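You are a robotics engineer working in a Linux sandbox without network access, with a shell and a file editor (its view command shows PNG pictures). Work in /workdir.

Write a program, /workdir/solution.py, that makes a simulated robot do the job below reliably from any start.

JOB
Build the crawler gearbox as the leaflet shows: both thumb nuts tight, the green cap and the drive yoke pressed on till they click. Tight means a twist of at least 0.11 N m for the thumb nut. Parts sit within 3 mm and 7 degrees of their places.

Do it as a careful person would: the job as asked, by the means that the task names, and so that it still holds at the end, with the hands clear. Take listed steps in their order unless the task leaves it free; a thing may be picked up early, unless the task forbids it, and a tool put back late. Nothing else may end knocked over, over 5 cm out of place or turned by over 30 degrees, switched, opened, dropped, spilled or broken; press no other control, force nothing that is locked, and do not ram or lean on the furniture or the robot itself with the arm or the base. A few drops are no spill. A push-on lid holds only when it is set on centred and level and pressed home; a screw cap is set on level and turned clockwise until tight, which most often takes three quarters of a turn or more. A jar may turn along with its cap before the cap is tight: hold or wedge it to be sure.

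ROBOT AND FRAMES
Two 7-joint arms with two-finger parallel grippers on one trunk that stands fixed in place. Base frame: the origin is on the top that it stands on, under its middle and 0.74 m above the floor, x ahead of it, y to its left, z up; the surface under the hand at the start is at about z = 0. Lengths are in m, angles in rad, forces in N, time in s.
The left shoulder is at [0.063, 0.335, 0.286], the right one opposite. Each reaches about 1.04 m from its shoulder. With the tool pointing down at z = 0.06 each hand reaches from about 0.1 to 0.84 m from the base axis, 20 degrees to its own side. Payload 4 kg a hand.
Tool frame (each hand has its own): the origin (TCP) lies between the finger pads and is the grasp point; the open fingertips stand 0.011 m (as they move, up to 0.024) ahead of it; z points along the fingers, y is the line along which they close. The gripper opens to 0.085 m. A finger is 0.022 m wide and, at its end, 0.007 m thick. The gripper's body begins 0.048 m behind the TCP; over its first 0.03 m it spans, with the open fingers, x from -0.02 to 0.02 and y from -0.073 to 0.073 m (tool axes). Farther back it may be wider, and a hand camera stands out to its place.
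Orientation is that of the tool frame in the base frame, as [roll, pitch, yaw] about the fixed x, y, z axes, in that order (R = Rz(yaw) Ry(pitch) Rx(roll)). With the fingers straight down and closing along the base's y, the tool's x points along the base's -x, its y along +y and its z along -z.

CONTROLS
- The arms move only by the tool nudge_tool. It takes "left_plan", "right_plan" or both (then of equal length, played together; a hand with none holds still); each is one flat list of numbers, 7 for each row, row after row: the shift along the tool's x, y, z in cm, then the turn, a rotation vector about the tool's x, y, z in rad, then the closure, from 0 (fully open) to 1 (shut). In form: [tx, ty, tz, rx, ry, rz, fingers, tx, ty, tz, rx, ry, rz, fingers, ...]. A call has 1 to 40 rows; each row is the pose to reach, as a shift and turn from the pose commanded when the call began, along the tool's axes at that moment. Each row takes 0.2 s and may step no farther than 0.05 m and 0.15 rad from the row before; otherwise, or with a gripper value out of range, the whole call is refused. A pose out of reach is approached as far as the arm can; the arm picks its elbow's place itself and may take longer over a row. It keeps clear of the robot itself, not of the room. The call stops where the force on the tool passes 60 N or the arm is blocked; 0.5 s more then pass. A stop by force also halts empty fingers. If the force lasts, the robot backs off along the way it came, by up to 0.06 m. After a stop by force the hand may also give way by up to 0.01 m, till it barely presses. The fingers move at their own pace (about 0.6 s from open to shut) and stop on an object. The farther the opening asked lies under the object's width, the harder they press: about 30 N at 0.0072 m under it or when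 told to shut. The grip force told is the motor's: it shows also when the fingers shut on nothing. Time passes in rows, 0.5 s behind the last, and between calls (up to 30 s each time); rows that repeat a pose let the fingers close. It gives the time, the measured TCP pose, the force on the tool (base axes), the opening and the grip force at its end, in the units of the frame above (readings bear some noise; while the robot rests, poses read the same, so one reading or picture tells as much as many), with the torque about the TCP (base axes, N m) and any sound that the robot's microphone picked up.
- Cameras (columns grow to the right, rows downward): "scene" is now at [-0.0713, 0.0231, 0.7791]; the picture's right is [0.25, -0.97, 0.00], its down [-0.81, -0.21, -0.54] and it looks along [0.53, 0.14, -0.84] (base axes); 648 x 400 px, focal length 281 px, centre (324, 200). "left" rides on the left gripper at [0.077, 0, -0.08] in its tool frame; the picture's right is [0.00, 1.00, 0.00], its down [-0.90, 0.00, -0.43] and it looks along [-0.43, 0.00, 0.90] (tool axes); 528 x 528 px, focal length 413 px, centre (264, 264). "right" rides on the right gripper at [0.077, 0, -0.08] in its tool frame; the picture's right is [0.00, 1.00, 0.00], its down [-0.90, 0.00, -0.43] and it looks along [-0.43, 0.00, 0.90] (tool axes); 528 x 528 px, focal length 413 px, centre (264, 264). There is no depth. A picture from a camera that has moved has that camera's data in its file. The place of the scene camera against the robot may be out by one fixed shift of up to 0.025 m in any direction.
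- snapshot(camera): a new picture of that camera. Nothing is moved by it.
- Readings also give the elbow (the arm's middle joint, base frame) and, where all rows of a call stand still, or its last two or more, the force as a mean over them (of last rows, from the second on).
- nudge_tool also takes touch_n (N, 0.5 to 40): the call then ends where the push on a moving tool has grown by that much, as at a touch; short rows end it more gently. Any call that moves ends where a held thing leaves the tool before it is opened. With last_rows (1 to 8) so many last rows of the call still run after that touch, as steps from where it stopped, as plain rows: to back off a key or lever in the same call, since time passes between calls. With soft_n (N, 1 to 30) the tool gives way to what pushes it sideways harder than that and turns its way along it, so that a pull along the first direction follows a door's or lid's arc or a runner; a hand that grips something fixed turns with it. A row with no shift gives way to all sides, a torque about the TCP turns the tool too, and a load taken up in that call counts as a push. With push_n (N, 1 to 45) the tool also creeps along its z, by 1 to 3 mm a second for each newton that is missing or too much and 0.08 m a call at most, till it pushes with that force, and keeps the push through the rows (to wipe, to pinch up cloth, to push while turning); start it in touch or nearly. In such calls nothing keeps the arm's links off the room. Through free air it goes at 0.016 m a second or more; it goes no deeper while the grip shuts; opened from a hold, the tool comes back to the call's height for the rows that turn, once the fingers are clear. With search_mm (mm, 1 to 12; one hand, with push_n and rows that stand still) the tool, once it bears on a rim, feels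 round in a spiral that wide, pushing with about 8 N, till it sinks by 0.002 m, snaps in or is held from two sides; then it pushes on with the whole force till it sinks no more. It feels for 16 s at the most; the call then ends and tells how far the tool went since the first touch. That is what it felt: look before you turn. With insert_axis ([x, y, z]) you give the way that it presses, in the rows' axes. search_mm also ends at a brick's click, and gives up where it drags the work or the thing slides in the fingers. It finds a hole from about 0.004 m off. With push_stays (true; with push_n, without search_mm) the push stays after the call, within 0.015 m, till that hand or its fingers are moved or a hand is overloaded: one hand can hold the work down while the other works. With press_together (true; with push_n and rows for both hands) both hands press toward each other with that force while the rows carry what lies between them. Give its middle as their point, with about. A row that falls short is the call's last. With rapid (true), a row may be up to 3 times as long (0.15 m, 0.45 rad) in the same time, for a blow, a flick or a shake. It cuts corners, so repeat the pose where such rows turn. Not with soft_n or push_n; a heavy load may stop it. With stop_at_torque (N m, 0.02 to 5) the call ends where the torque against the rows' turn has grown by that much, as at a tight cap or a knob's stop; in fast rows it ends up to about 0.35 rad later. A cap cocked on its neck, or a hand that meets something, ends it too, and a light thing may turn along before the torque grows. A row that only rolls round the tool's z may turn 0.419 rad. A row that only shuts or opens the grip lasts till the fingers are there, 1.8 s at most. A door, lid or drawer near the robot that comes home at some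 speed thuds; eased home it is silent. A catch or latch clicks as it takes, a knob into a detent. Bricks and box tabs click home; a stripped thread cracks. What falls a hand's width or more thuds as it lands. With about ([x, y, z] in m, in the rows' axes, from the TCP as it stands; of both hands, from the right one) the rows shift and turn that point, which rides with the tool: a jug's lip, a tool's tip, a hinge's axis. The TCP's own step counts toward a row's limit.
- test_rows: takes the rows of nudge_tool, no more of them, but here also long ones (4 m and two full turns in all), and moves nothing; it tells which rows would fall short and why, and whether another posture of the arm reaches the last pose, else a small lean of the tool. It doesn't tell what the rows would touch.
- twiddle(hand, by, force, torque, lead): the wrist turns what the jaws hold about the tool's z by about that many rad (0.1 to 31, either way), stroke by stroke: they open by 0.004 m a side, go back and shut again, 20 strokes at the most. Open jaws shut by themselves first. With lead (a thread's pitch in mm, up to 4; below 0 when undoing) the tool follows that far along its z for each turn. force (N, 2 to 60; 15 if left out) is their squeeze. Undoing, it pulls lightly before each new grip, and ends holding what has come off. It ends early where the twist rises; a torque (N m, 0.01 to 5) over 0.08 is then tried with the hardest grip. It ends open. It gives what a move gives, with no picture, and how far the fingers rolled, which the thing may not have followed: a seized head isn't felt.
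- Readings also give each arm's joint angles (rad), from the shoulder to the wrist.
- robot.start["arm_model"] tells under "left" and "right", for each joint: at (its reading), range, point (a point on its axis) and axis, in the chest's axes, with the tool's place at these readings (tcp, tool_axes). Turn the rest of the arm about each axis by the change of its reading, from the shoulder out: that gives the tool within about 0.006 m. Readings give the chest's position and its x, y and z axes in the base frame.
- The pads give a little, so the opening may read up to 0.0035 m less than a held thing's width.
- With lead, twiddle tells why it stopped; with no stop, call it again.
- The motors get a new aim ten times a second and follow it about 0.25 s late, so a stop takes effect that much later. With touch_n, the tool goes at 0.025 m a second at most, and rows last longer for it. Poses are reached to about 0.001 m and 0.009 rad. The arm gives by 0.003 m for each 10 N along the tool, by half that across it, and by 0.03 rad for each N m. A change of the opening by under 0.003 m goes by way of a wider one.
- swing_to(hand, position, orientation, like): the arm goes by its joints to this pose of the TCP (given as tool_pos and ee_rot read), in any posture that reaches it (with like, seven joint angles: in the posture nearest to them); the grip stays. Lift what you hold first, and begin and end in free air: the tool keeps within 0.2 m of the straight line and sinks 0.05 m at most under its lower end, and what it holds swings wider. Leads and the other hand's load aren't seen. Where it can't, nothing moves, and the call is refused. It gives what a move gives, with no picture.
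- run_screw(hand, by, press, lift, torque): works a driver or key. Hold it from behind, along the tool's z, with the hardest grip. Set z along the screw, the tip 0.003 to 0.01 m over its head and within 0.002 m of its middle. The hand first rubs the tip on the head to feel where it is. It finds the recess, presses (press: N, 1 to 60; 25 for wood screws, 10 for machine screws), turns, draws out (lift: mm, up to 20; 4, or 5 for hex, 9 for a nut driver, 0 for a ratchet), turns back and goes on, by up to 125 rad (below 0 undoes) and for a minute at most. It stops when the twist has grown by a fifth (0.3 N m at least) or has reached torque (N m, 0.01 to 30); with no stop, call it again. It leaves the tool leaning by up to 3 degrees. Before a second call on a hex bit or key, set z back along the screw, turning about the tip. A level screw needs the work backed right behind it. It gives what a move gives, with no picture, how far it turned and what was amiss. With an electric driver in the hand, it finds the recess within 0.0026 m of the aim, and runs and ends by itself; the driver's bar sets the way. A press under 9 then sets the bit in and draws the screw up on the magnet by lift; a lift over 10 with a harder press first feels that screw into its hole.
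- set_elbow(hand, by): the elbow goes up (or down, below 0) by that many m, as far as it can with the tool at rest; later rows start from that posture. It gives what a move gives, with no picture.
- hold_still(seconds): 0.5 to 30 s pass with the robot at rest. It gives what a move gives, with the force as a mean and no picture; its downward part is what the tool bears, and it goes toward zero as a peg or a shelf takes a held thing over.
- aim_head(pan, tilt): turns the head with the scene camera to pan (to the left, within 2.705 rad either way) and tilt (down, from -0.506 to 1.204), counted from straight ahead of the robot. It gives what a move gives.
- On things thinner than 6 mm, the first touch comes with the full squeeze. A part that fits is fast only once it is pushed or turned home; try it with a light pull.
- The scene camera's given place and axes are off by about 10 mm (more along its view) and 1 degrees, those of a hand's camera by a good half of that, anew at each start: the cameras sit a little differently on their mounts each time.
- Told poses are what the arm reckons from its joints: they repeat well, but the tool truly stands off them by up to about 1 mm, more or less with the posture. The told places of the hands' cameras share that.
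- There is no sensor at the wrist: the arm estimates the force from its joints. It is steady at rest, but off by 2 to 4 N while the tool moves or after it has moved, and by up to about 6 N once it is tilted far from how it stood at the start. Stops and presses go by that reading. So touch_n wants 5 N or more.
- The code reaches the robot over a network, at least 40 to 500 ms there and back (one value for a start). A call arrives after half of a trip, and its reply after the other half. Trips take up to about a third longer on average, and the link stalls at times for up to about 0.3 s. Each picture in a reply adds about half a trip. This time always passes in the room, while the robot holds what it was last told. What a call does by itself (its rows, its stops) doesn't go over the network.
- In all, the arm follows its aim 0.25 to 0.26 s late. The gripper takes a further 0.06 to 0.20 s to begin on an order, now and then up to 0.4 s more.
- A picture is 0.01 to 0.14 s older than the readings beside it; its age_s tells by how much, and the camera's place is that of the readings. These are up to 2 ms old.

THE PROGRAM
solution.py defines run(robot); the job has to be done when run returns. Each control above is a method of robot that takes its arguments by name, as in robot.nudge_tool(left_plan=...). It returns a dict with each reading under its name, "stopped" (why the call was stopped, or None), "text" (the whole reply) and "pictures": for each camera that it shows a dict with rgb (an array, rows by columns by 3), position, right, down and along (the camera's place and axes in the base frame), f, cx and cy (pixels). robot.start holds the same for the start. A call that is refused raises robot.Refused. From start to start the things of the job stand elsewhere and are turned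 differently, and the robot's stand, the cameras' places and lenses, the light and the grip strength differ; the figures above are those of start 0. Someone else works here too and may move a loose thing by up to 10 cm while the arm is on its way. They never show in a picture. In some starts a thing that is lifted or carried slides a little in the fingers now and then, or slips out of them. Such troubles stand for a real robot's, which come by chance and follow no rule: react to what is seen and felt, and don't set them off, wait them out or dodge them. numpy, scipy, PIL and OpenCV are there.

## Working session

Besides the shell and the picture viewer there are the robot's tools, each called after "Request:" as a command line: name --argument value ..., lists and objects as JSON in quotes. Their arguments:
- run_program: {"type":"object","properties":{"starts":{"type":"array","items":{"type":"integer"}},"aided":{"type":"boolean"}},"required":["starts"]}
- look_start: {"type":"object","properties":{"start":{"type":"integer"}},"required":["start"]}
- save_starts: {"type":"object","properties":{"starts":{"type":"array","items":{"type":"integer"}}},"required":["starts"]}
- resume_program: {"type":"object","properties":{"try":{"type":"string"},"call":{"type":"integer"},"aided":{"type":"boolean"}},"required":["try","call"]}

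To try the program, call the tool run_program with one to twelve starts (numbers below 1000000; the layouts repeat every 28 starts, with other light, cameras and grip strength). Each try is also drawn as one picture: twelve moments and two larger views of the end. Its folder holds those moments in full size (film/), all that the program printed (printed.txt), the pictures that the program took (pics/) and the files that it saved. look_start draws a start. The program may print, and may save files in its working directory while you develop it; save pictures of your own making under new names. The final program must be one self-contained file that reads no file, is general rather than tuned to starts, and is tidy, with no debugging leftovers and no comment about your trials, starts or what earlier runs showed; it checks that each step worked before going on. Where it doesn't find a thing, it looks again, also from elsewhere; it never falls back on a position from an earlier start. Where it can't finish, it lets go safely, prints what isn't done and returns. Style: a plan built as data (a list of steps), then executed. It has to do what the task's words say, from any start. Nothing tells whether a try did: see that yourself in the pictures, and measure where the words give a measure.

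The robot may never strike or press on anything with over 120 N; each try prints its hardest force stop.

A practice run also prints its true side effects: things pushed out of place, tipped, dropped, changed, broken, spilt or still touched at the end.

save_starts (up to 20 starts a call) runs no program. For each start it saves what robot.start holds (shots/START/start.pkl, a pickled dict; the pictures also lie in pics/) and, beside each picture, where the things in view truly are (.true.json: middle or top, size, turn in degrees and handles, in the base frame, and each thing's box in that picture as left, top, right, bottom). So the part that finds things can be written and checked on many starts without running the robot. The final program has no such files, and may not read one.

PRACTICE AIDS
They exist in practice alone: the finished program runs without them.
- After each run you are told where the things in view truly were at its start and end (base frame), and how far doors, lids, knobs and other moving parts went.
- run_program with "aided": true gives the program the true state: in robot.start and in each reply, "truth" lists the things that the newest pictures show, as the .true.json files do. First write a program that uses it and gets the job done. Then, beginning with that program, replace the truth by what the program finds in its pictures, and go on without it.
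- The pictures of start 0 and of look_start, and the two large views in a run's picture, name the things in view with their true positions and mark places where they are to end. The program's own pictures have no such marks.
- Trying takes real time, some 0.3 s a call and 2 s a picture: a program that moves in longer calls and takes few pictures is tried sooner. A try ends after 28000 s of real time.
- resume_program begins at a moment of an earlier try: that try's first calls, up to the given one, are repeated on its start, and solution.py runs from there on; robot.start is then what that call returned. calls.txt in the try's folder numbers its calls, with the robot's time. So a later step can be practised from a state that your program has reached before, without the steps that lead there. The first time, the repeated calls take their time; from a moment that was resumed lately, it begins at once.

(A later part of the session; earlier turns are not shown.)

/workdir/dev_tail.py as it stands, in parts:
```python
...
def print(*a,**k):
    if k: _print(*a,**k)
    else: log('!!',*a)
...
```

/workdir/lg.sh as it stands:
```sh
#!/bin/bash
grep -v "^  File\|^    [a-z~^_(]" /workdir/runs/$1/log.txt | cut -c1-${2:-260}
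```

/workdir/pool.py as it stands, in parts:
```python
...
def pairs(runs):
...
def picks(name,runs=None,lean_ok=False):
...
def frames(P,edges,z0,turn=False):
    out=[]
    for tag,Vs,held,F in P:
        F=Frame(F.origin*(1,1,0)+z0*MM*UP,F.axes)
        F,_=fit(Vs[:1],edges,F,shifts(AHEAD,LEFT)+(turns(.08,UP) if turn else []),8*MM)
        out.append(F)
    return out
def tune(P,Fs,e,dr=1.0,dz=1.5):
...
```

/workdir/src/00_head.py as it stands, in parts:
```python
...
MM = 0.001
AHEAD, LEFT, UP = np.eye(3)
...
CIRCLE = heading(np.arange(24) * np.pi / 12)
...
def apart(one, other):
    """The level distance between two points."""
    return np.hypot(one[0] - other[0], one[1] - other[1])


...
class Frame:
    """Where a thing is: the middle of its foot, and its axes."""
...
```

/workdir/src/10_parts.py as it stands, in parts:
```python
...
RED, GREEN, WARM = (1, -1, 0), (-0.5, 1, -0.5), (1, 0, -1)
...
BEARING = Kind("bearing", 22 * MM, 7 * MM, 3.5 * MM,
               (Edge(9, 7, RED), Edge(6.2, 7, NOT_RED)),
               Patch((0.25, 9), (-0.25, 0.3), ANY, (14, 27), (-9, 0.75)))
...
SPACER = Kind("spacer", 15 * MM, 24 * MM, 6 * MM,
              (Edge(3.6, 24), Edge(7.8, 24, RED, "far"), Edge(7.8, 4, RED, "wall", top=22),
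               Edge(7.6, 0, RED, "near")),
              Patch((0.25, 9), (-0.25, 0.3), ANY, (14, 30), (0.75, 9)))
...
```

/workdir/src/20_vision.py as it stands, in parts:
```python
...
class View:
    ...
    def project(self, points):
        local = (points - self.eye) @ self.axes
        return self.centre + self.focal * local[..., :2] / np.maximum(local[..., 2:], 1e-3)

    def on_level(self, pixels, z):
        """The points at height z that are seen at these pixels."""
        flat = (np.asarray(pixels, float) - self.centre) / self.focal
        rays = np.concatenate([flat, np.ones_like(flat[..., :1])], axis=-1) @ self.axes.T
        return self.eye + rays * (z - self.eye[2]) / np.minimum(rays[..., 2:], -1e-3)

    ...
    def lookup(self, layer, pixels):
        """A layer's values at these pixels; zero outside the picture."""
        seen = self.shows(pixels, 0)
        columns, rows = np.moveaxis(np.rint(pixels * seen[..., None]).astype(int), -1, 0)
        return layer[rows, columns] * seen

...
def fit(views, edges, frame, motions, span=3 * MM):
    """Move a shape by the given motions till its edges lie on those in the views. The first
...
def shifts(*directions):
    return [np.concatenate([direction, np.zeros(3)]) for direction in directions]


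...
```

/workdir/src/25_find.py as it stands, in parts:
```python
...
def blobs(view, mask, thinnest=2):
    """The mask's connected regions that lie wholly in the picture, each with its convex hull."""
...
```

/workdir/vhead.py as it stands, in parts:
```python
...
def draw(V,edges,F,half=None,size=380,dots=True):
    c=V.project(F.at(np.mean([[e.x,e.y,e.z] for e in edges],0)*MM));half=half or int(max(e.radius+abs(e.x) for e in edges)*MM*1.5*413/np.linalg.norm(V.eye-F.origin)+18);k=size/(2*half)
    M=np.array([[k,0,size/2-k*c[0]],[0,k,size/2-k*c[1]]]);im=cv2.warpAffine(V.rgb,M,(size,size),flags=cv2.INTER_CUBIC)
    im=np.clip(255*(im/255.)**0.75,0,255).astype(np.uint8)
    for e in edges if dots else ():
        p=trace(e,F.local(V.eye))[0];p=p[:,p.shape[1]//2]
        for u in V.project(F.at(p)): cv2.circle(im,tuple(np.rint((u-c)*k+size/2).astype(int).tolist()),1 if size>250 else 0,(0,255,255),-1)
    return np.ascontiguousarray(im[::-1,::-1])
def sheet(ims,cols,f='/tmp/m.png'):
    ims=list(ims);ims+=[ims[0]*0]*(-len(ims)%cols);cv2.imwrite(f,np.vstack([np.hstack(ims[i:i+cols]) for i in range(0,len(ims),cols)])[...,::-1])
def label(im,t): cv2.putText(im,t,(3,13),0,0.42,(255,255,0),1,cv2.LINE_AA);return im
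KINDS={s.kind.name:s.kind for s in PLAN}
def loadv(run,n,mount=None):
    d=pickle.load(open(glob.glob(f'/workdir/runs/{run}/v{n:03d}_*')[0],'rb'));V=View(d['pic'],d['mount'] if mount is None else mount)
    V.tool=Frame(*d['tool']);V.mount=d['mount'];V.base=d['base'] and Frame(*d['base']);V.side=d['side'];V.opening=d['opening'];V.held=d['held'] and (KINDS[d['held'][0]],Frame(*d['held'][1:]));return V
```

View /tmp/m.png

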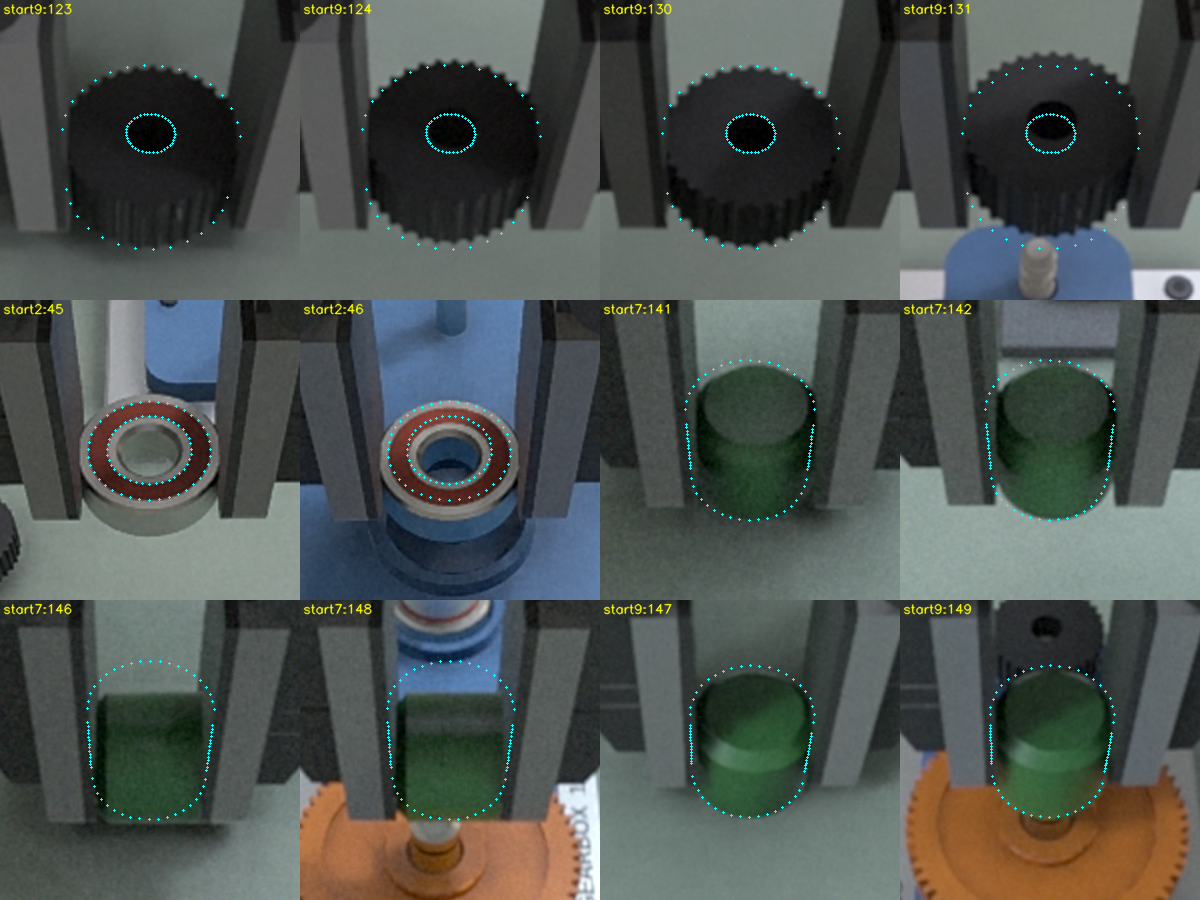

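```bash
cd /workdir; for s in 7 9 12; do ./lg.sh 021_start$s 200 | sed -n '/STEP 18/,$p' | grep "#\|foot" | cut -c1-170; done; ./lg.sh 021_start9 200 | grep -B3 "out of r" | cut -c1-200
cat > t7.py <<'E'
from pool import *
R=['021_start7','021_start9','021_start12'];E=Edge
P=[p for p in picks('green cap',R) if p[0]!='start7:145']
Fs=frames(P,[E(8.9,13,GREEN,'far'),E(8.9,0,GREEN,'near')],0)
for e in (E(8.9,13,GREEN,'far'),E(8.9,13,None,'far'),E(7.5,15,None,'far'),E(7.5,15,None,'near'),E(7.5,15,None),E(8.9,13,None,'near'),E(8.9,0,GREEN,'near'),E(8.9,0,None,'near'),E(8.9,2,GREEN,'wall',top=12),E(8.9,2,None,'wall',top=12)):
    b,s=tune(P,Fs,e,dz=2);print('    %.2f %.2f %s %s -> %.1f'%(b.radius,b.z,b.tone,b.arc,s))
ims=[]
for name,PP in(('green cap',P),('drive yoke',picks('drive yoke',R))):
  for tag,Vs,held,F in PP:
    F=Frame(F.origin*(1,1,0),F.axes);k=KINDS[name]
    for V in Vs: ims.append(label(draw(V,k.edges+k.marks,F,half=int(0.02*413/np.linalg.norm(V.eye-F.origin)),size=250),tag))
sheet(ims,6)
E
python3 t7.py
```

```text
  #686 nudge_tool {'touch_n': 6.0} t1629 [227.2 -78.9  89.5] F [-0.1, -1.0, 0.8] M [0.03, 0.14, -0.01] w16.8 stopped in row 8: TOUCH
   foot [38.  -0.3 61.6]
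  #687 nudge_tool {'push_n': 10} t1632 [227.1 -79.5  80.3] F [-3.2, -0.9, 10.5] M [0.2, 0.15, -0.03] w16.8 heard: snap
  LOST #715 nudge_tool from [ 329.3 -280.9   87.7] tcp [ 329.3 -280.8  116.2] to [ 307.4 -134.1  116.3] 0.0
  #715 nudge_tool {} t1685 [ 307.4 -134.1  116.3] F [1.7, -0.7, 2.2] M [0.13, 0.05, 0.01] w0.0 stopped in row 9: the held thing left the tool
  #745 nudge_tool {'touch_n': 6.0} t1733 [226.5  -3.4 102.6] F [0.4, -0.7, 3.1] M [0.07, -0.12, -0.03] w15.1 stopped in row 6: TOUCH
   foot [-38.4  -0.1  73.6]
  #746 nudge_tool {'push_n': 10} t1736 [227.2  -3.5 101.9] F [0.0, -1.1, 9.9] M [0.05, -0.06, -0.07] w15.1 
  #747 nudge_tool {'push_n': 15} t1739 [227.7  -3.  101.8] F [0.0, -0.7, 14.3] M [0.04, -0.07, -0.03] w15.1 
  #748 nudge_tool {'push_n': 22} t1741 [227.9  -1.7 101.2] F [-0.1, -0.9, 20.0] M [0.14, -0.12, -0.02] w14.8 
  #749 nudge_tool {'push_n': 30} t1744 [228.3  -0.2  89. ] F [1.5, -0.1, 27.7] M [-0.05, 0.34, 0.14] w14.8 
  #731 nudge_tool {'touch_n': 6.0} t1447 [224.9 -78.5  80.7] F [0.2, 1.3, 1.5] M [-0.29, 0.15, 0.16] w16.8 heard: snap | stopped in row 10: TOUCH
   foot [37.6  0.2 53.8]
  #761 nudge_tool {'touch_n': 6.0} t1484 [225.1  -3.5 101.8] F [-1.1, 0.6, 1.7] M [-0.1, -0.07, 0.09] w17.7 stopped in row 6: TOUCH
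   foot [-37.2   0.4  73.5]
  #762 nudge_tool {'push_n': 10} t1486 [224.7  -2.9  96.5] F [-0.6, 1.7, 0.7] M [-0.15, -0.03, -0.01] w17.7 
  #763 nudge_tool {'push_n': 15} t1489 [225.4  -3.1  93.2] F [-0.9, 4.7, 15.9] M [-0.25, -0.16, 0.04] w17.7 heard: snap
  #693 nudge_tool {'touch_n': 6.0} t1338 [278.2 -29.1  80.2] F [0.2, -1.0, 4.9] M [0.17, -0.09, 0.03] w16.8 heard: snap
   foot [38.3  0.6 53.3]
  #723 nudge_tool {'touch_n': 6.0} t1374 [278.3  46.3  94.9] F [-0.7, -1.0, 1.8] M [0.2, -0.21, -0.03] w17.9 stopped in row 9: TOUCH
   foot [-37.    0.6  67.1]
  #724 nudge_tool {'push_n': 10} t1377 [278.3  45.8  93.3] F [-1.9, 1.0, 9.3] M [0.04, -0.15, 0.1] w17.9 heard: snap
 check v119 dz -0.5 share 0.81
STEP 15 first thumb nut call 598
 approach thumb nut [ 60.2 204.2   0. ] right head 0.52 lean 0.00
  #604 nudge_tool {} t917 [ 42.9 194.2 130.9] F [1.8, 0.6, -1.1] M [-0.18, 0.36, 0.17] w36.0 right hand out of reach, approached as far as the arm can: row 2 (row 2: the arm would meet the other arm; 
!! first thumb nut: the right hand did not get there: out of reach
    8.84 12.62 (-0.5, 1, -0.5) far -> 3.1
    8.84 13.00 None far -> 10.2
    7.19 15.00 None far -> 8.3
    7.25 15.50 None near -> 4.5
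    7.12 15.25 None all -> 6.3
    8.90 12.62 None near -> 4.2
    8.78 0.00 (-0.5, 1, -0.5) near -> 2.6
    8.65 -0.62 None near -> 8.7
    8.90 2.00 (-0.5, 1, -0.5) wall -> 2.7
    8.84 2.00 None wall -> 5.5
```

View /tmp/m.png

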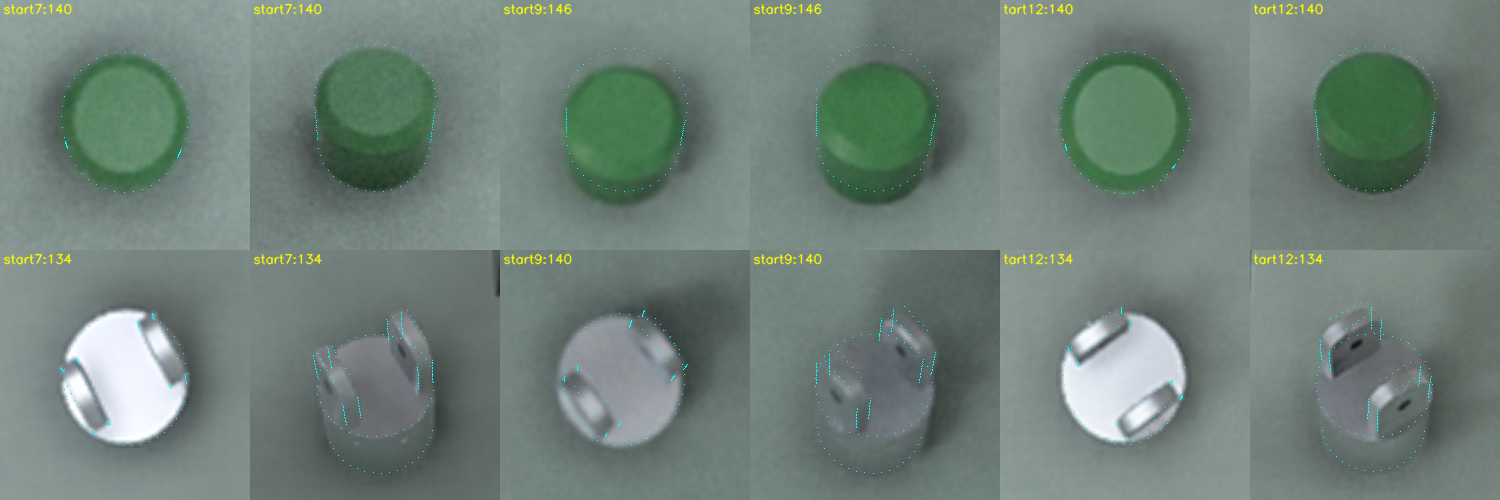

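```bash
cd /workdir
cat > t11.py <<'E'
from pool import *
rows=[]
for r in [f'021_start{i}' for i in (2,4,5,7,8,9,10,11,12)]:
    S=[];ns=list(range(1,25))+[n-1 for k,_,n,o,y,l in pairs([r]) if k in('bearing','spacer')]+[int(f.split('/')[-1][1:4]) for f in glob.glob(f'runs/{r}/v*_09.pkl')+glob.glob(f'runs/{r}/v*_10.pkl')]
    for n in sorted(set(ns)):
        V=loadv(r,n,loadv(r,12 if n<13 else 24).mount if n<25 else None);red,blue,light=V.tones
        if V.held: continue
        for region,hull in blobs(V,(np.abs(red)>0.22)|(blue<-.3)):
            m=cv2.moments(hull);sides=cv2.minAreaRect(hull)[1]
            if m['m00']<20 or max(sides)>2.2*min(sides) or region.sum()<.4*m['m00']: continue
            px=np.array([m['m10'],m['m01']])/m['m00'];X=V.on_level(px,.01);s=V.eye-X;st=s[2]/np.linalg.norm(s)
            if np.median(red[region])<.25 or np.median(blue[region])<-.25 or st<.55 or V.lookup(V.bare_table,V.project(X*(1,1,0)+.022*CIRCLE)).mean()<.45: continue
            rd=V.lookup(red,px+np.linspace(0.1,0.8,8)[:,None,None]*(hull-px)).mean(1)
            w=2*np.sqrt(m['m00']/np.pi*(-s@V.axes[:,2])/np.linalg.norm(s))*(-s@V.axes[:,2])/V.focal/MM
            if not 14<w<30: continue
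            sh=[fit([V],k.edges,Frame(V.on_level(px,.55*k.height if k is SPACER else .007)*(1,1,0),np.eye(3)),shifts(AHEAD,LEFT),3*MM)[1] for k in(BEARING,SPACER)]
            S.append((X,st,rd[:6].mean(),rd[:6].mean()/max(rd[5:].mean(),.2),*sh,np.linalg.norm(s)))
    for X,*f in S:
        near=[t for t in S if apart(t[0],X)<.012 and t[1]>.8]
        if len(near)>=2: rows.append((np.median([t[2] for t in near])>.4,*f))
R=np.array(rows)
for sp in(0,1):
    for lo,hi in((.55,.7),(.7,.8),(.8,.9),(.9,.96),(.96,1.1)):
        X=R[(R[:,0]==sp)&(R[:,1]>lo)&(R[:,1]<=hi)][:,2:6];X[:,3]-=X[:,2];print(sp,lo,len(X),X.min(0),X.max(0),'shareflip',np.mean((X[:,3]>0)!=sp).round(2))
E
python3 t11.py
```

```text
0 0.55 124 [ 0.05  0.17  0.49 -0.88] [ 0.49  0.88  1.   -0.1 ] shareflip 0.0
0 0.7 123 [ 0.03  0.06  0.45 -0.78] [0.46 0.79 1.   0.02] shareflip 0.01
0 0.8 144 [ 0.03  0.06  0.6  -0.88] [ 0.36  0.6   1.   -0.2 ] shareflip 0.0
0 0.9 136 [ 0.04  0.08  0.86 -0.77] [ 0.26  0.45  1.   -0.21] shareflip 0.0
0 0.96 131 [ 0.05  0.09  0.54 -0.7 ] [ 0.19  0.39  1.   -0.04] shareflip 0.0
1 0.55 35 [0.84 0.93 0.12 0.24] [1.27 1.27 0.38 0.84] shareflip 0.0
1 0.7 35 [0.78 0.98 0.1  0.28] [1.3  1.33 0.47 0.84] shareflip 0.0
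1 0.8 45 [0.65 1.09 0.12 0.3 ] [1.35 1.41 0.49 0.8 ] shareflip 0.0
1 0.9 28 [0.69 1.05 0.24 0.3 ] [1.36 1.52 0.53 0.7 ] shareflip 0.0
1 0.96 55 [0.52 0.65 0.21 0.31] [1.16 1.4  0.49 0.74] shareflip 0.0
```

```bash
cd /workdir; ls; wc -l src/*.py dev_tail.py; cat build.sh; cat src/00_head.py src/10_parts.py src/20_vision.py
```

```text
ba.py
ba2.py
ba3.py
base0.py
base1.py
build.sh
col.py
crop.py
dev_tail.py
dims.py
dims2.py
find1.py
lg.sh
lib0.py
montage.py
ortho.py
pics
pk.py
pool.py
runs
shots
sm.py
solution.py
src
start0
t10.py
t11.py
t12.py
t13.py
t2.py
t3.py
t4.py
t5.py
t6.py
t7.py
t8.py
t9.py
t_feat.py
t_find.py
t_map.py
vhead.py
   79 src/00_head.py
  151 src/10_parts.py
  170 src/20_vision.py
  143 src/25_find.py
   95 src/30_table.py
  189 src/40_hand.py
  300 src/50_job.py
    5 src/90_run.py
   75 dev_tail.py
 1207 total
#!/bin/bash
# build.sh [dev LAST [RESUME]]
cd /workdir; cat src/*.py > solution.py
if [ "$1" = dev ]; then echo "LAST=${2:-20};RESUME='$3'" >> solution.py; cat dev_tail.py >> solution.py; fi
python3 -c "import ast;ast.parse(open('solution.py').read())"
"""Builds the crawler gearbox as its leaflet shows.

Both hands survey the table and calibrate their cameras on the gearbox's base. Each step of
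PLAN then fetches one part, watches it in the fingers on its way, feels it onto its seat,
fastens it if it is a nut or a snap-on part, and checks the result in a picture.
"""

import itertools
from dataclasses import astuple, dataclass, field, replace
from functools import cached_property

import cv2
import numpy as np
from scipy import ndimage
from scipy.optimize import least_squares
from scipy.spatial import cKDTree
from scipy.spatial.transform import Rotation

MM = 0.001
AHEAD, LEFT, UP = np.eye(3)


class Trouble(Exception):
    """Something did not go as it should; the step may be tried again."""


def wrap(angle):
    return (angle + np.pi) % (2 * np.pi) - np.pi


def heading(angle):
    return np.stack([np.cos(angle), np.sin(angle), np.zeros_like(angle)], axis=-1)


CIRCLE = heading(np.arange(24) * np.pi / 12)


def spread(low, high, step=4 * MM):
    return np.linspace(low, high, int(np.ceil((high - low) / step)) + 1)


def bearing_of(vector):
    return np.arctan2(vector[1], vector[0])


def turned(yaw):
    return Rotation.from_euler("z", yaw).as_matrix()


def apart(one, other):
    """The level distance between two points."""
    return np.hypot(one[0] - other[0], one[1] - other[1])


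@dataclass(frozen=True)
class Frame:
    """Where a thing is: the middle of its foot, and its axes."""
    origin: np.ndarray
    axes: np.ndarray

    @property
    def yaw(self):
        return bearing_of(self.axes[:, 0])

    def at(self, local):
        return self.origin + np.asarray(local) @ self.axes.T

    def local(self, points):
        return (points - self.origin) @ self.axes

    def carrying(self, inner):
        """The frame that is given in this one's axes."""
        return Frame(self.at(inner.origin), self.axes @ inner.axes)

    def relative(self, other):
        """Another frame, given in this one's axes."""
        return Frame(self.local(other.origin), self.axes.T @ other.axes)


# ---------------------------------------------------------------------------
# The parts and the plan
# ---------------------------------------------------------------------------

RED, GREEN, WARM = (1, -1, 0), (-0.5, 1, -0.5), (1, 0, -1)
NOT_RED, NOT_GREEN = (-1, 1, 0), (0.5, -1, 0.5)
DARK, LIGHT = (-0.33, -0.33, -0.33), (0.33, 0.33, 0.33)
ANY = (-9, 9)


@dataclass(frozen=True)
class Edge:
    """An edge that shows in pictures, in mm. The tone is a mix of colours that is higher inside
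    the edge than outside (None: any change). Of a circle "all" shows, or its "near" or "far"
    arc; a "wall" is a cylinder's two outlines from z up to top; a "line" runs along y."""
    radius: float
    z: float
    tone: tuple = None
    arc: str = "all"
    teeth: int = 0
    top: float = 0.0
    x: float = 0.0
    y: float = 0.0


@dataclass(frozen=True)
class Patch:
    """How a part looks from afar: ranges of its tones, its width in mm and its middle's redness."""
    red: tuple
    blue: tuple
    light: tuple
    width: tuple
    middle: tuple = ANY


@dataclass(frozen=True)
class Kind:
    """A kind of part. The fingertips are set at the height tip above its foot."""
    name: str
    width: float
    height: float
    tip: float
    edges: tuple
    patch: Patch = None
    length: float = 0.0
    rest: float = 0.0
    marks: tuple = ()


@dataclass(eq=False)
class Part:
    kind: Kind
    frame: Frame
    clarity: float = 0.0
    tried: list = field(default_factory=list)


@dataclass(frozen=True)
class Step:
    """One part's way into the gearbox: its place along the base, the height of its foot when it
    is home, the height of the pin or pocket that it goes onto, and what makes it fast."""
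    name: str
    kind: Kind
    x: float
    seat: float
    mouth: float
    fastening: str = None


def shaft(name, length, tone):
    edges = (Edge(3, length), Edge(4, length - 1, tone, "far"), Edge(3.8, 12, tone, "wall", top=length - 2))
    return Kind(name, 8 * MM, length * MM, (length - 18) * MM, edges, rest=6 * MM,
                marks=(Edge(4, 1, tone, "near"),))


def rings(z):
    return tuple(Edge(radius, z, x=x / MM) for x in POCKETS for radius in (14.0, 11.65))


POCKETS = FIRST, MIDDLE, OUTPUT = -37.5 * MM, -7.5 * MM, 37.5 * MM
STUDS = (-82.5 * MM, 82.5 * MM)
SCREWS = tuple(Edge(3, z, DARK, x=x, y=y * side) for side in (-1, 1) for x, y, z in
               ((-64.5, 23, 17.1), (65.5, 23, 17.1), (-102, 34, 9.1), (102, 34, 9.1)))
BASE_EDGES = SCREWS + rings(20)
PRONGS = tuple(edge for x in (-7, -4.7, 4.7, 7) for edge in (
    Edge(2.5, 25.3, arc="line", x=x), Edge(0, 16, arc="wall", top=22, x=x, y=-4.5),
    Edge(0, 16, arc="wall", top=22, x=x, y=4.5)))

BEARING = Kind("bearing", 22 * MM, 7 * MM, 3.5 * MM,
               (Edge(9, 7, RED), Edge(6.2, 7, NOT_RED)),
               Patch((0.25, 9), (-0.25, 0.3), ANY, (14, 27), (-9, 0.75)))
LONG_SHAFT = shaft("long shaft", 66, None)
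SHORT_SHAFT = shaft("short shaft", 45, DARK)
OUTPUT_SHAFT = shaft("output shaft", 56, WARM)
SMALL_GEAR = Kind("small gear", 20 * MM, 15 * MM, 3 * MM,
                  (Edge(4.8, 14.6, DARK), Edge(7.2, 14.5, LIGHT, "near"),
                   Edge(11.1, 13.6, WARM, "far", 16), Edge(11.1, 1, WARM, "near", 16)),
                  Patch((0.1, 0.45), (-1.2, -0.35), ANY, (20, 34)))
IDLER_GEAR = Kind("idler gear", 39 * MM, 15 * MM, 3 * MM,
                  (Edge(4.3, 14.5, DARK), Edge(8.75, 14.6, LIGHT, "near"), Edge(14.85, 13.8, DARK, "far"),
                   Edge(21.3, 13.8, LIGHT, "all", 32)),
                  Patch((0.06, 0.25), (-0.15, 0.06), (0.0, 9), (37, 52)))
LARGE_GEAR = Kind("large gear", 49 * MM, 15 * MM, 3 * MM,
                  (Edge(4.5, 14.7, DARK), Edge(8.7, 14.7, LIGHT, "near"), Edge(19.4, 14.3, None, "far"),
                   Edge(25.8, 14.3, DARK, "far", 40), Edge(25.9, 1.3, DARK, "near", 40)),
                  Patch((-0.05, 0.15), (0.07, 0.3), (-9, -0.3), (44, 62)))
SPACER = Kind("spacer", 15 * MM, 24 * MM, 6 * MM,
              (Edge(3.6, 24), Edge(7.8, 24, RED, "far"), Edge(7.8, 4, RED, "wall", top=22),
               Edge(7.6, 0, RED, "near")),
              Patch((0.25, 9), (-0.25, 0.3), ANY, (14, 30), (0.75, 9)))
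BRIDGE = Kind("bridge", 34 * MM, 10 * MM, 1 * MM,
              rings(9.7) + tuple(Edge(3.4, 6, DARK, x=x / MM) for x in STUDS), length=190 * MM, rest=11 * MM)
NUT = Kind("thumb nut", 24 * MM, 17 * MM, 7 * MM,
           (Edge(3.25, 17.2, DARK), Edge(11.85, 17.2, DARK, "far", 30), Edge(11.8, 7, DARK, "near", 30)),
           Patch((-0.05, 0.15), (0.05, 0.3), (-9, -0.45), (19, 31)))
SPUR_GEAR = Kind("spur gear", 49 * MM, 12 * MM, 2.5 * MM,
                 (Edge(4.1, 11.3, DARK), Edge(8.5, 11.3, LIGHT, "near"), Edge(19.9, 10.5, DARK, "far"),
                  Edge(25.5, 10.5, WARM, "far", 62), Edge(25.4, 1, WARM, "near", 62)),
                 Patch((0.4, 9), (-1.2, -0.25), ANY, (45, 62)))
YOKE = Kind("drive yoke", 17 * MM, 25 * MM, 3 * MM,
            (Edge(8.5, 14.3, NOT_GREEN), Edge(8.5, 14.3), Edge(8.2, 0.9, None, "near")),
            Patch((0.03, 0.18), (0.02, 0.18), (-0.45, 9), (12, 26)), marks=PRONGS)
CAP = Kind("green cap", 18 * MM, 15 * MM, 4 * MM,
           (Edge(8.9, 14, GREEN, "far"), Edge(8.9, 0, GREEN, "near"), Edge(8.9, 2, GREEN, "wall", top=12)),
           Patch((-0.9, -0.2), (-0.7, -0.12), ANY, (16, 28)))
LOOSE_KINDS = (BEARING, SMALL_GEAR, IDLER_GEAR, LARGE_GEAR, SPACER, NUT, SPUR_GEAR, YOKE, CAP)

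PLAN = [
    Step("first lower bearing", BEARING, FIRST, 16 * MM, 20 * MM),
    Step("middle lower bearing", BEARING, MIDDLE, 16 * MM, 20 * MM),
    Step("output lower bearing", BEARING, OUTPUT, 16 * MM, 20 * MM),
    Step("long shaft", LONG_SHAFT, FIRST, 8 * MM, 23 * MM),
    Step("short shaft", SHORT_SHAFT, MIDDLE, 8 * MM, 23 * MM),
    Step("output shaft", OUTPUT_SHAFT, OUTPUT, 8 * MM, 23 * MM),
    Step("small gear", SMALL_GEAR, FIRST, 23 * MM, 74 * MM),
    Step("idler gear", IDLER_GEAR, MIDDLE, 23 * MM, 53 * MM),
    Step("large gear", LARGE_GEAR, OUTPUT, 23 * MM, 64 * MM),
    Step("first spacer", SPACER, STUDS[0], 16 * MM, 62 * MM),
    Step("second spacer", SPACER, STUDS[1], 16 * MM, 62 * MM),
    Step("bridge", BRIDGE, 0.0, 40 * MM, 74 * MM),
    Step("first upper bearing", BEARING, FIRST, 46 * MM, 74 * MM),
    Step("middle upper bearing", BEARING, MIDDLE, 46 * MM, 53 * MM),
    Step("output upper bearing", BEARING, OUTPUT, 46 * MM, 64 * MM),
    Step("first thumb nut", NUT, STUDS[0], 46 * MM, 62 * MM, "screw"),
    Step("second thumb nut", NUT, STUDS[1], 46 * MM, 62 * MM, "screw"),
    Step("spur gear", SPUR_GEAR, FIRST, 53 * MM, 74 * MM),
    Step("drive yoke", YOKE, OUTPUT, 53 * MM, 64 * MM, "snap"),
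    Step("green cap", CAP, FIRST, 65 * MM, 74 * MM, "snap"),
]


# ---------------------------------------------------------------------------
# Pictures
# ---------------------------------------------------------------------------

class View:
    """A hand camera's picture, with the camera's place corrected by the hand's mount."""

    def __init__(self, picture, mount):
        self.rgb = picture["rgb"]
        self.image = cv2.GaussianBlur(self.rgb.astype(np.float32), (0, 0), 0.6)
        self.focal = picture["f"]
        self.centre = np.array([picture["cx"], picture["cy"]]) - 0.5
        axes = np.stack([picture["right"], picture["down"], picture["along"]], axis=1)
        self.told = Frame(np.array(picture["position"], float), Rotation.from_matrix(axes).as_matrix())
        self.set_mount(mount)

    def set_mount(self, mount):
        self.eye = self.told.at(mount[:3])
        self.axes = self.told.axes @ Rotation.from_rotvec(mount[3:]).as_matrix()

    def project(self, points):
        local = (points - self.eye) @ self.axes
        return self.centre + self.focal * local[..., :2] / np.maximum(local[..., 2:], 1e-3)

    def on_level(self, pixels, z):
        """The points at height z that are seen at these pixels."""
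        flat = (np.asarray(pixels, float) - self.centre) / self.focal
        rays = np.concatenate([flat, np.ones_like(flat[..., :1])], axis=-1) @ self.axes.T
        return self.eye + rays * (z - self.eye[2]) / np.minimum(rays[..., 2:], -1e-3)

    def shows(self, pixels, border=3):
        size = np.array(self.rgb.shape[1::-1])
        return np.all((pixels >= border) & (pixels < size - 1 - border), axis=-1)

    def lookup(self, layer, pixels):
        """A layer's values at these pixels; zero outside the picture."""
        seen = self.shows(pixels, 0)
        columns, rows = np.moveaxis(np.rint(pixels * seen[..., None]).astype(int), -1, 0)
        return layer[rows, columns] * seen

    def sample(self, pixels):
        flat = pixels.reshape(-1, pixels.shape[-2], 2).astype(np.float32)
        values = cv2.remap(self.image, flat, None, cv2.INTER_CUBIC, borderMode=cv2.BORDER_REPLICATE)
        return values.reshape(pixels.shape[:-1] + (3,))

    @cached_property
    def tones(self):
        """Redness, blueness and lightness of each pixel, as log ratios to the table's own."""
        logs = np.log(cv2.GaussianBlur(self.image, (0, 0), 0.7) + 4)
        red, blue, light = logs[..., 0] - logs[..., 1], logs[..., 2] - logs[..., 1], logs[..., 1]
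        table = ((red > -0.3) & (red < -0.03) & (blue > -0.2) & (blue < 0.12)
                 & (red + 0.6 * blue < -0.075) & (light > 3.8))
        if table.sum() < 500:
            table = np.ones_like(table)
        return tuple(tone - np.median(tone[table]) for tone in (red, blue, light))

    @cached_property
    def bare_table(self):
        red, blue, light = self.tones
        return (np.hypot(red, blue) < 0.06) & (light > -1.0)


# ---------------------------------------------------------------------------
# Fitting a known shape to the edges in pictures
# ---------------------------------------------------------------------------

def trace(edge, eye):
    """Points along an edge with outward normals and tangents, all in the part's own frame."""
    centre, radius = np.array([edge.x, edge.y, edge.z]) * MM, edge.radius * MM
    if edge.arc == "line":
        points = centre + np.linspace(-radius, radius, 6)[:, None] * LEFT
        return points[:, None], np.tile(AHEAD, (6, 1)), np.tile(LEFT, (6, 1))
    toward = bearing_of(eye - centre)
    grazing = np.arccos(min(1.0, radius / max(apart(eye, centre), 1e-6)))
    if edge.arc == "wall":
        count = 14 if grazing > 1.0 else 0
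        rise = np.tile(np.linspace(0, (edge.top - edge.z) * MM, count), 2)
        normals = heading(toward + np.repeat([grazing, -grazing], count))
        points = centre + radius * normals + rise[:, None] * UP
        return points[:, None], normals, np.tile(UP, (2 * count, 1))
    count = edge.teeth or 40
    angles = np.arange(count) * 2 * np.pi / count
    near = np.abs(wrap(angles - toward)) < grazing
    angles = angles[{"all": near | ~near, "near": near, "far": ~near}[edge.arc]]
    across = np.linspace(-np.pi, np.pi, 9) / count if edge.teeth else np.zeros(1)
    return centre + radius * heading(angles[:, None] + across), heading(angles), heading(angles + np.pi / 2)


def sight(view, edge, frame):
    """The points of an edge that lie in a view, and the outward direction in the picture at each."""
    points, normals, tangents = trace(edge, frame.local(view.eye))
    points = frame.at(points)
    middle = points[:, points.shape[1] // 2]
    pixels = view.project(middle)
    along = view.project(middle + 1e-4 * tangents @ frame.axes.T) - pixels
    outward = np.stack([along[:, 1], -along[:, 0]], axis=1)
    outward /= np.linalg.norm(outward, axis=1, keepdims=True) + 1e-12
    away = view.project(middle + 1e-4 * normals @ frame.axes.T) - pixels
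    outward *= np.sign((away * outward).sum(axis=1, keepdims=True))
    seen = view.shows(pixels)
    return points[seen], outward[seen]


def slopes_at(view, edge, pixels, outward):
    """The picture's slope across an edge, for each of its points and each of the places tried.
    Of a toothed edge the tips count."""
    inner, outer = (view.sample(pixels + side * outward[:, None, None]) for side in (-0.5, 0.5))
    if edge.tone is None:
        return np.linalg.norm(inner[:, 0] - outer[:, 0], axis=-1) / 1.7
    return (inner @ np.float32(edge.tone)).max(axis=1) - (outer @ np.float32(edge.tone)).max(axis=1)


def sightings_of(views, edges, frame):
    found = [(view, edge, *sight(view, edge, frame)) for view in views for edge in edges]
    return [item for item in found if len(item[2])]


def votes(views, edges, frame, moves):
    """How well the edges meet those in the views, for each of these shifts of their frame."""
    total = np.zeros(len(moves))
    for view, edge, points, outward in sightings_of(views, edges, frame):
        slopes = slopes_at(view, edge, view.project(points[:, :, None] + moves), outward)
        total += np.sqrt(np.clip(slopes, 0, 40)).sum(axis=0)
    return total


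def fit(views, edges, frame, motions, span=3 * MM):
    """Move a shape by the given motions till its edges lie on those in the views. The first
    two motions are searched over the span. Gives its frame and the share of edge points met."""
    motions = np.array(motions, float)
    if span:
        pixel = min(np.linalg.norm(view.eye - frame.origin) / view.focal for view in views)
        searched = motions[:2, :3]
        moves = np.array(list(itertools.product(spread(-span, span, pixel), repeat=len(searched)))) @ searched
        frame = Frame(frame.origin + moves[votes(views, edges, frame, moves).argmax()], frame.axes)

    share = 0.0
    for reach, scale in ((3, 1.5), (2.5, 1.0), (2, 0.6), (2, 0.4), (2, 0.4)):
        offsets, rates, slopes = np.arange(-reach, reach + 0.1, 0.5), [], []
        for view, edge, points, outward in sightings_of(views, edges, frame):
            middle = points[:, points.shape[1] // 2]
            nudged = [middle + 1e-5 * (m[:3] + np.cross(m[3:], middle - frame.origin)) for m in motions]
            rates += list(1e5 * ((view.project(np.array(nudged)) - view.project(middle)) * outward).sum(axis=2).T)
            pixels = view.project(points)[:, :, None] + outward[:, None, None] * offsets[:, None]
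            slopes += list(slopes_at(view, edge, pixels, outward))
        if len(rates) < 8:
            return frame, 0.0
        rates, slopes = np.array(rates), np.array(slopes)
        rows, peak = np.arange(len(slopes)), slopes[:, 1:-1].argmax(axis=1) + 1
        before, top, after = (slopes[rows, peak + i] for i in (-1, 0, 1))
        real = (top >= before) & (top >= after) & (top > 2.0)
        misses = offsets[peak] + 0.25 * (before - after) / np.minimum(before - 2 * top + after, -1e-6)
        misses = np.where(real, misses, 0.0)
        weights = real * np.clip(top / 8, 0, 1) / (1 + (misses / scale) ** 2)
        normal = rates.T @ (rates * weights[:, None]) + np.eye(len(motions)) / (2 * MM) ** 2
        twist = np.linalg.solve(normal, rates.T @ (weights * misses)) @ motions
        frame = Frame(frame.origin + twist[:3], Rotation.from_rotvec(twist[3:]).as_matrix() @ frame.axes)
        share = np.mean(real & (np.abs(misses) < 0.9))
    return frame, share


def shifts(*directions):
    return [np.concatenate([direction, np.zeros(3)]) for direction in directions]


def turns(lever, *axes):
    """Turns, scaled so that one unit of each moves a point at the lever's distance by one unit."""
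    return [np.concatenate([np.zeros(3), axis / lever]) for axis in axes]
```

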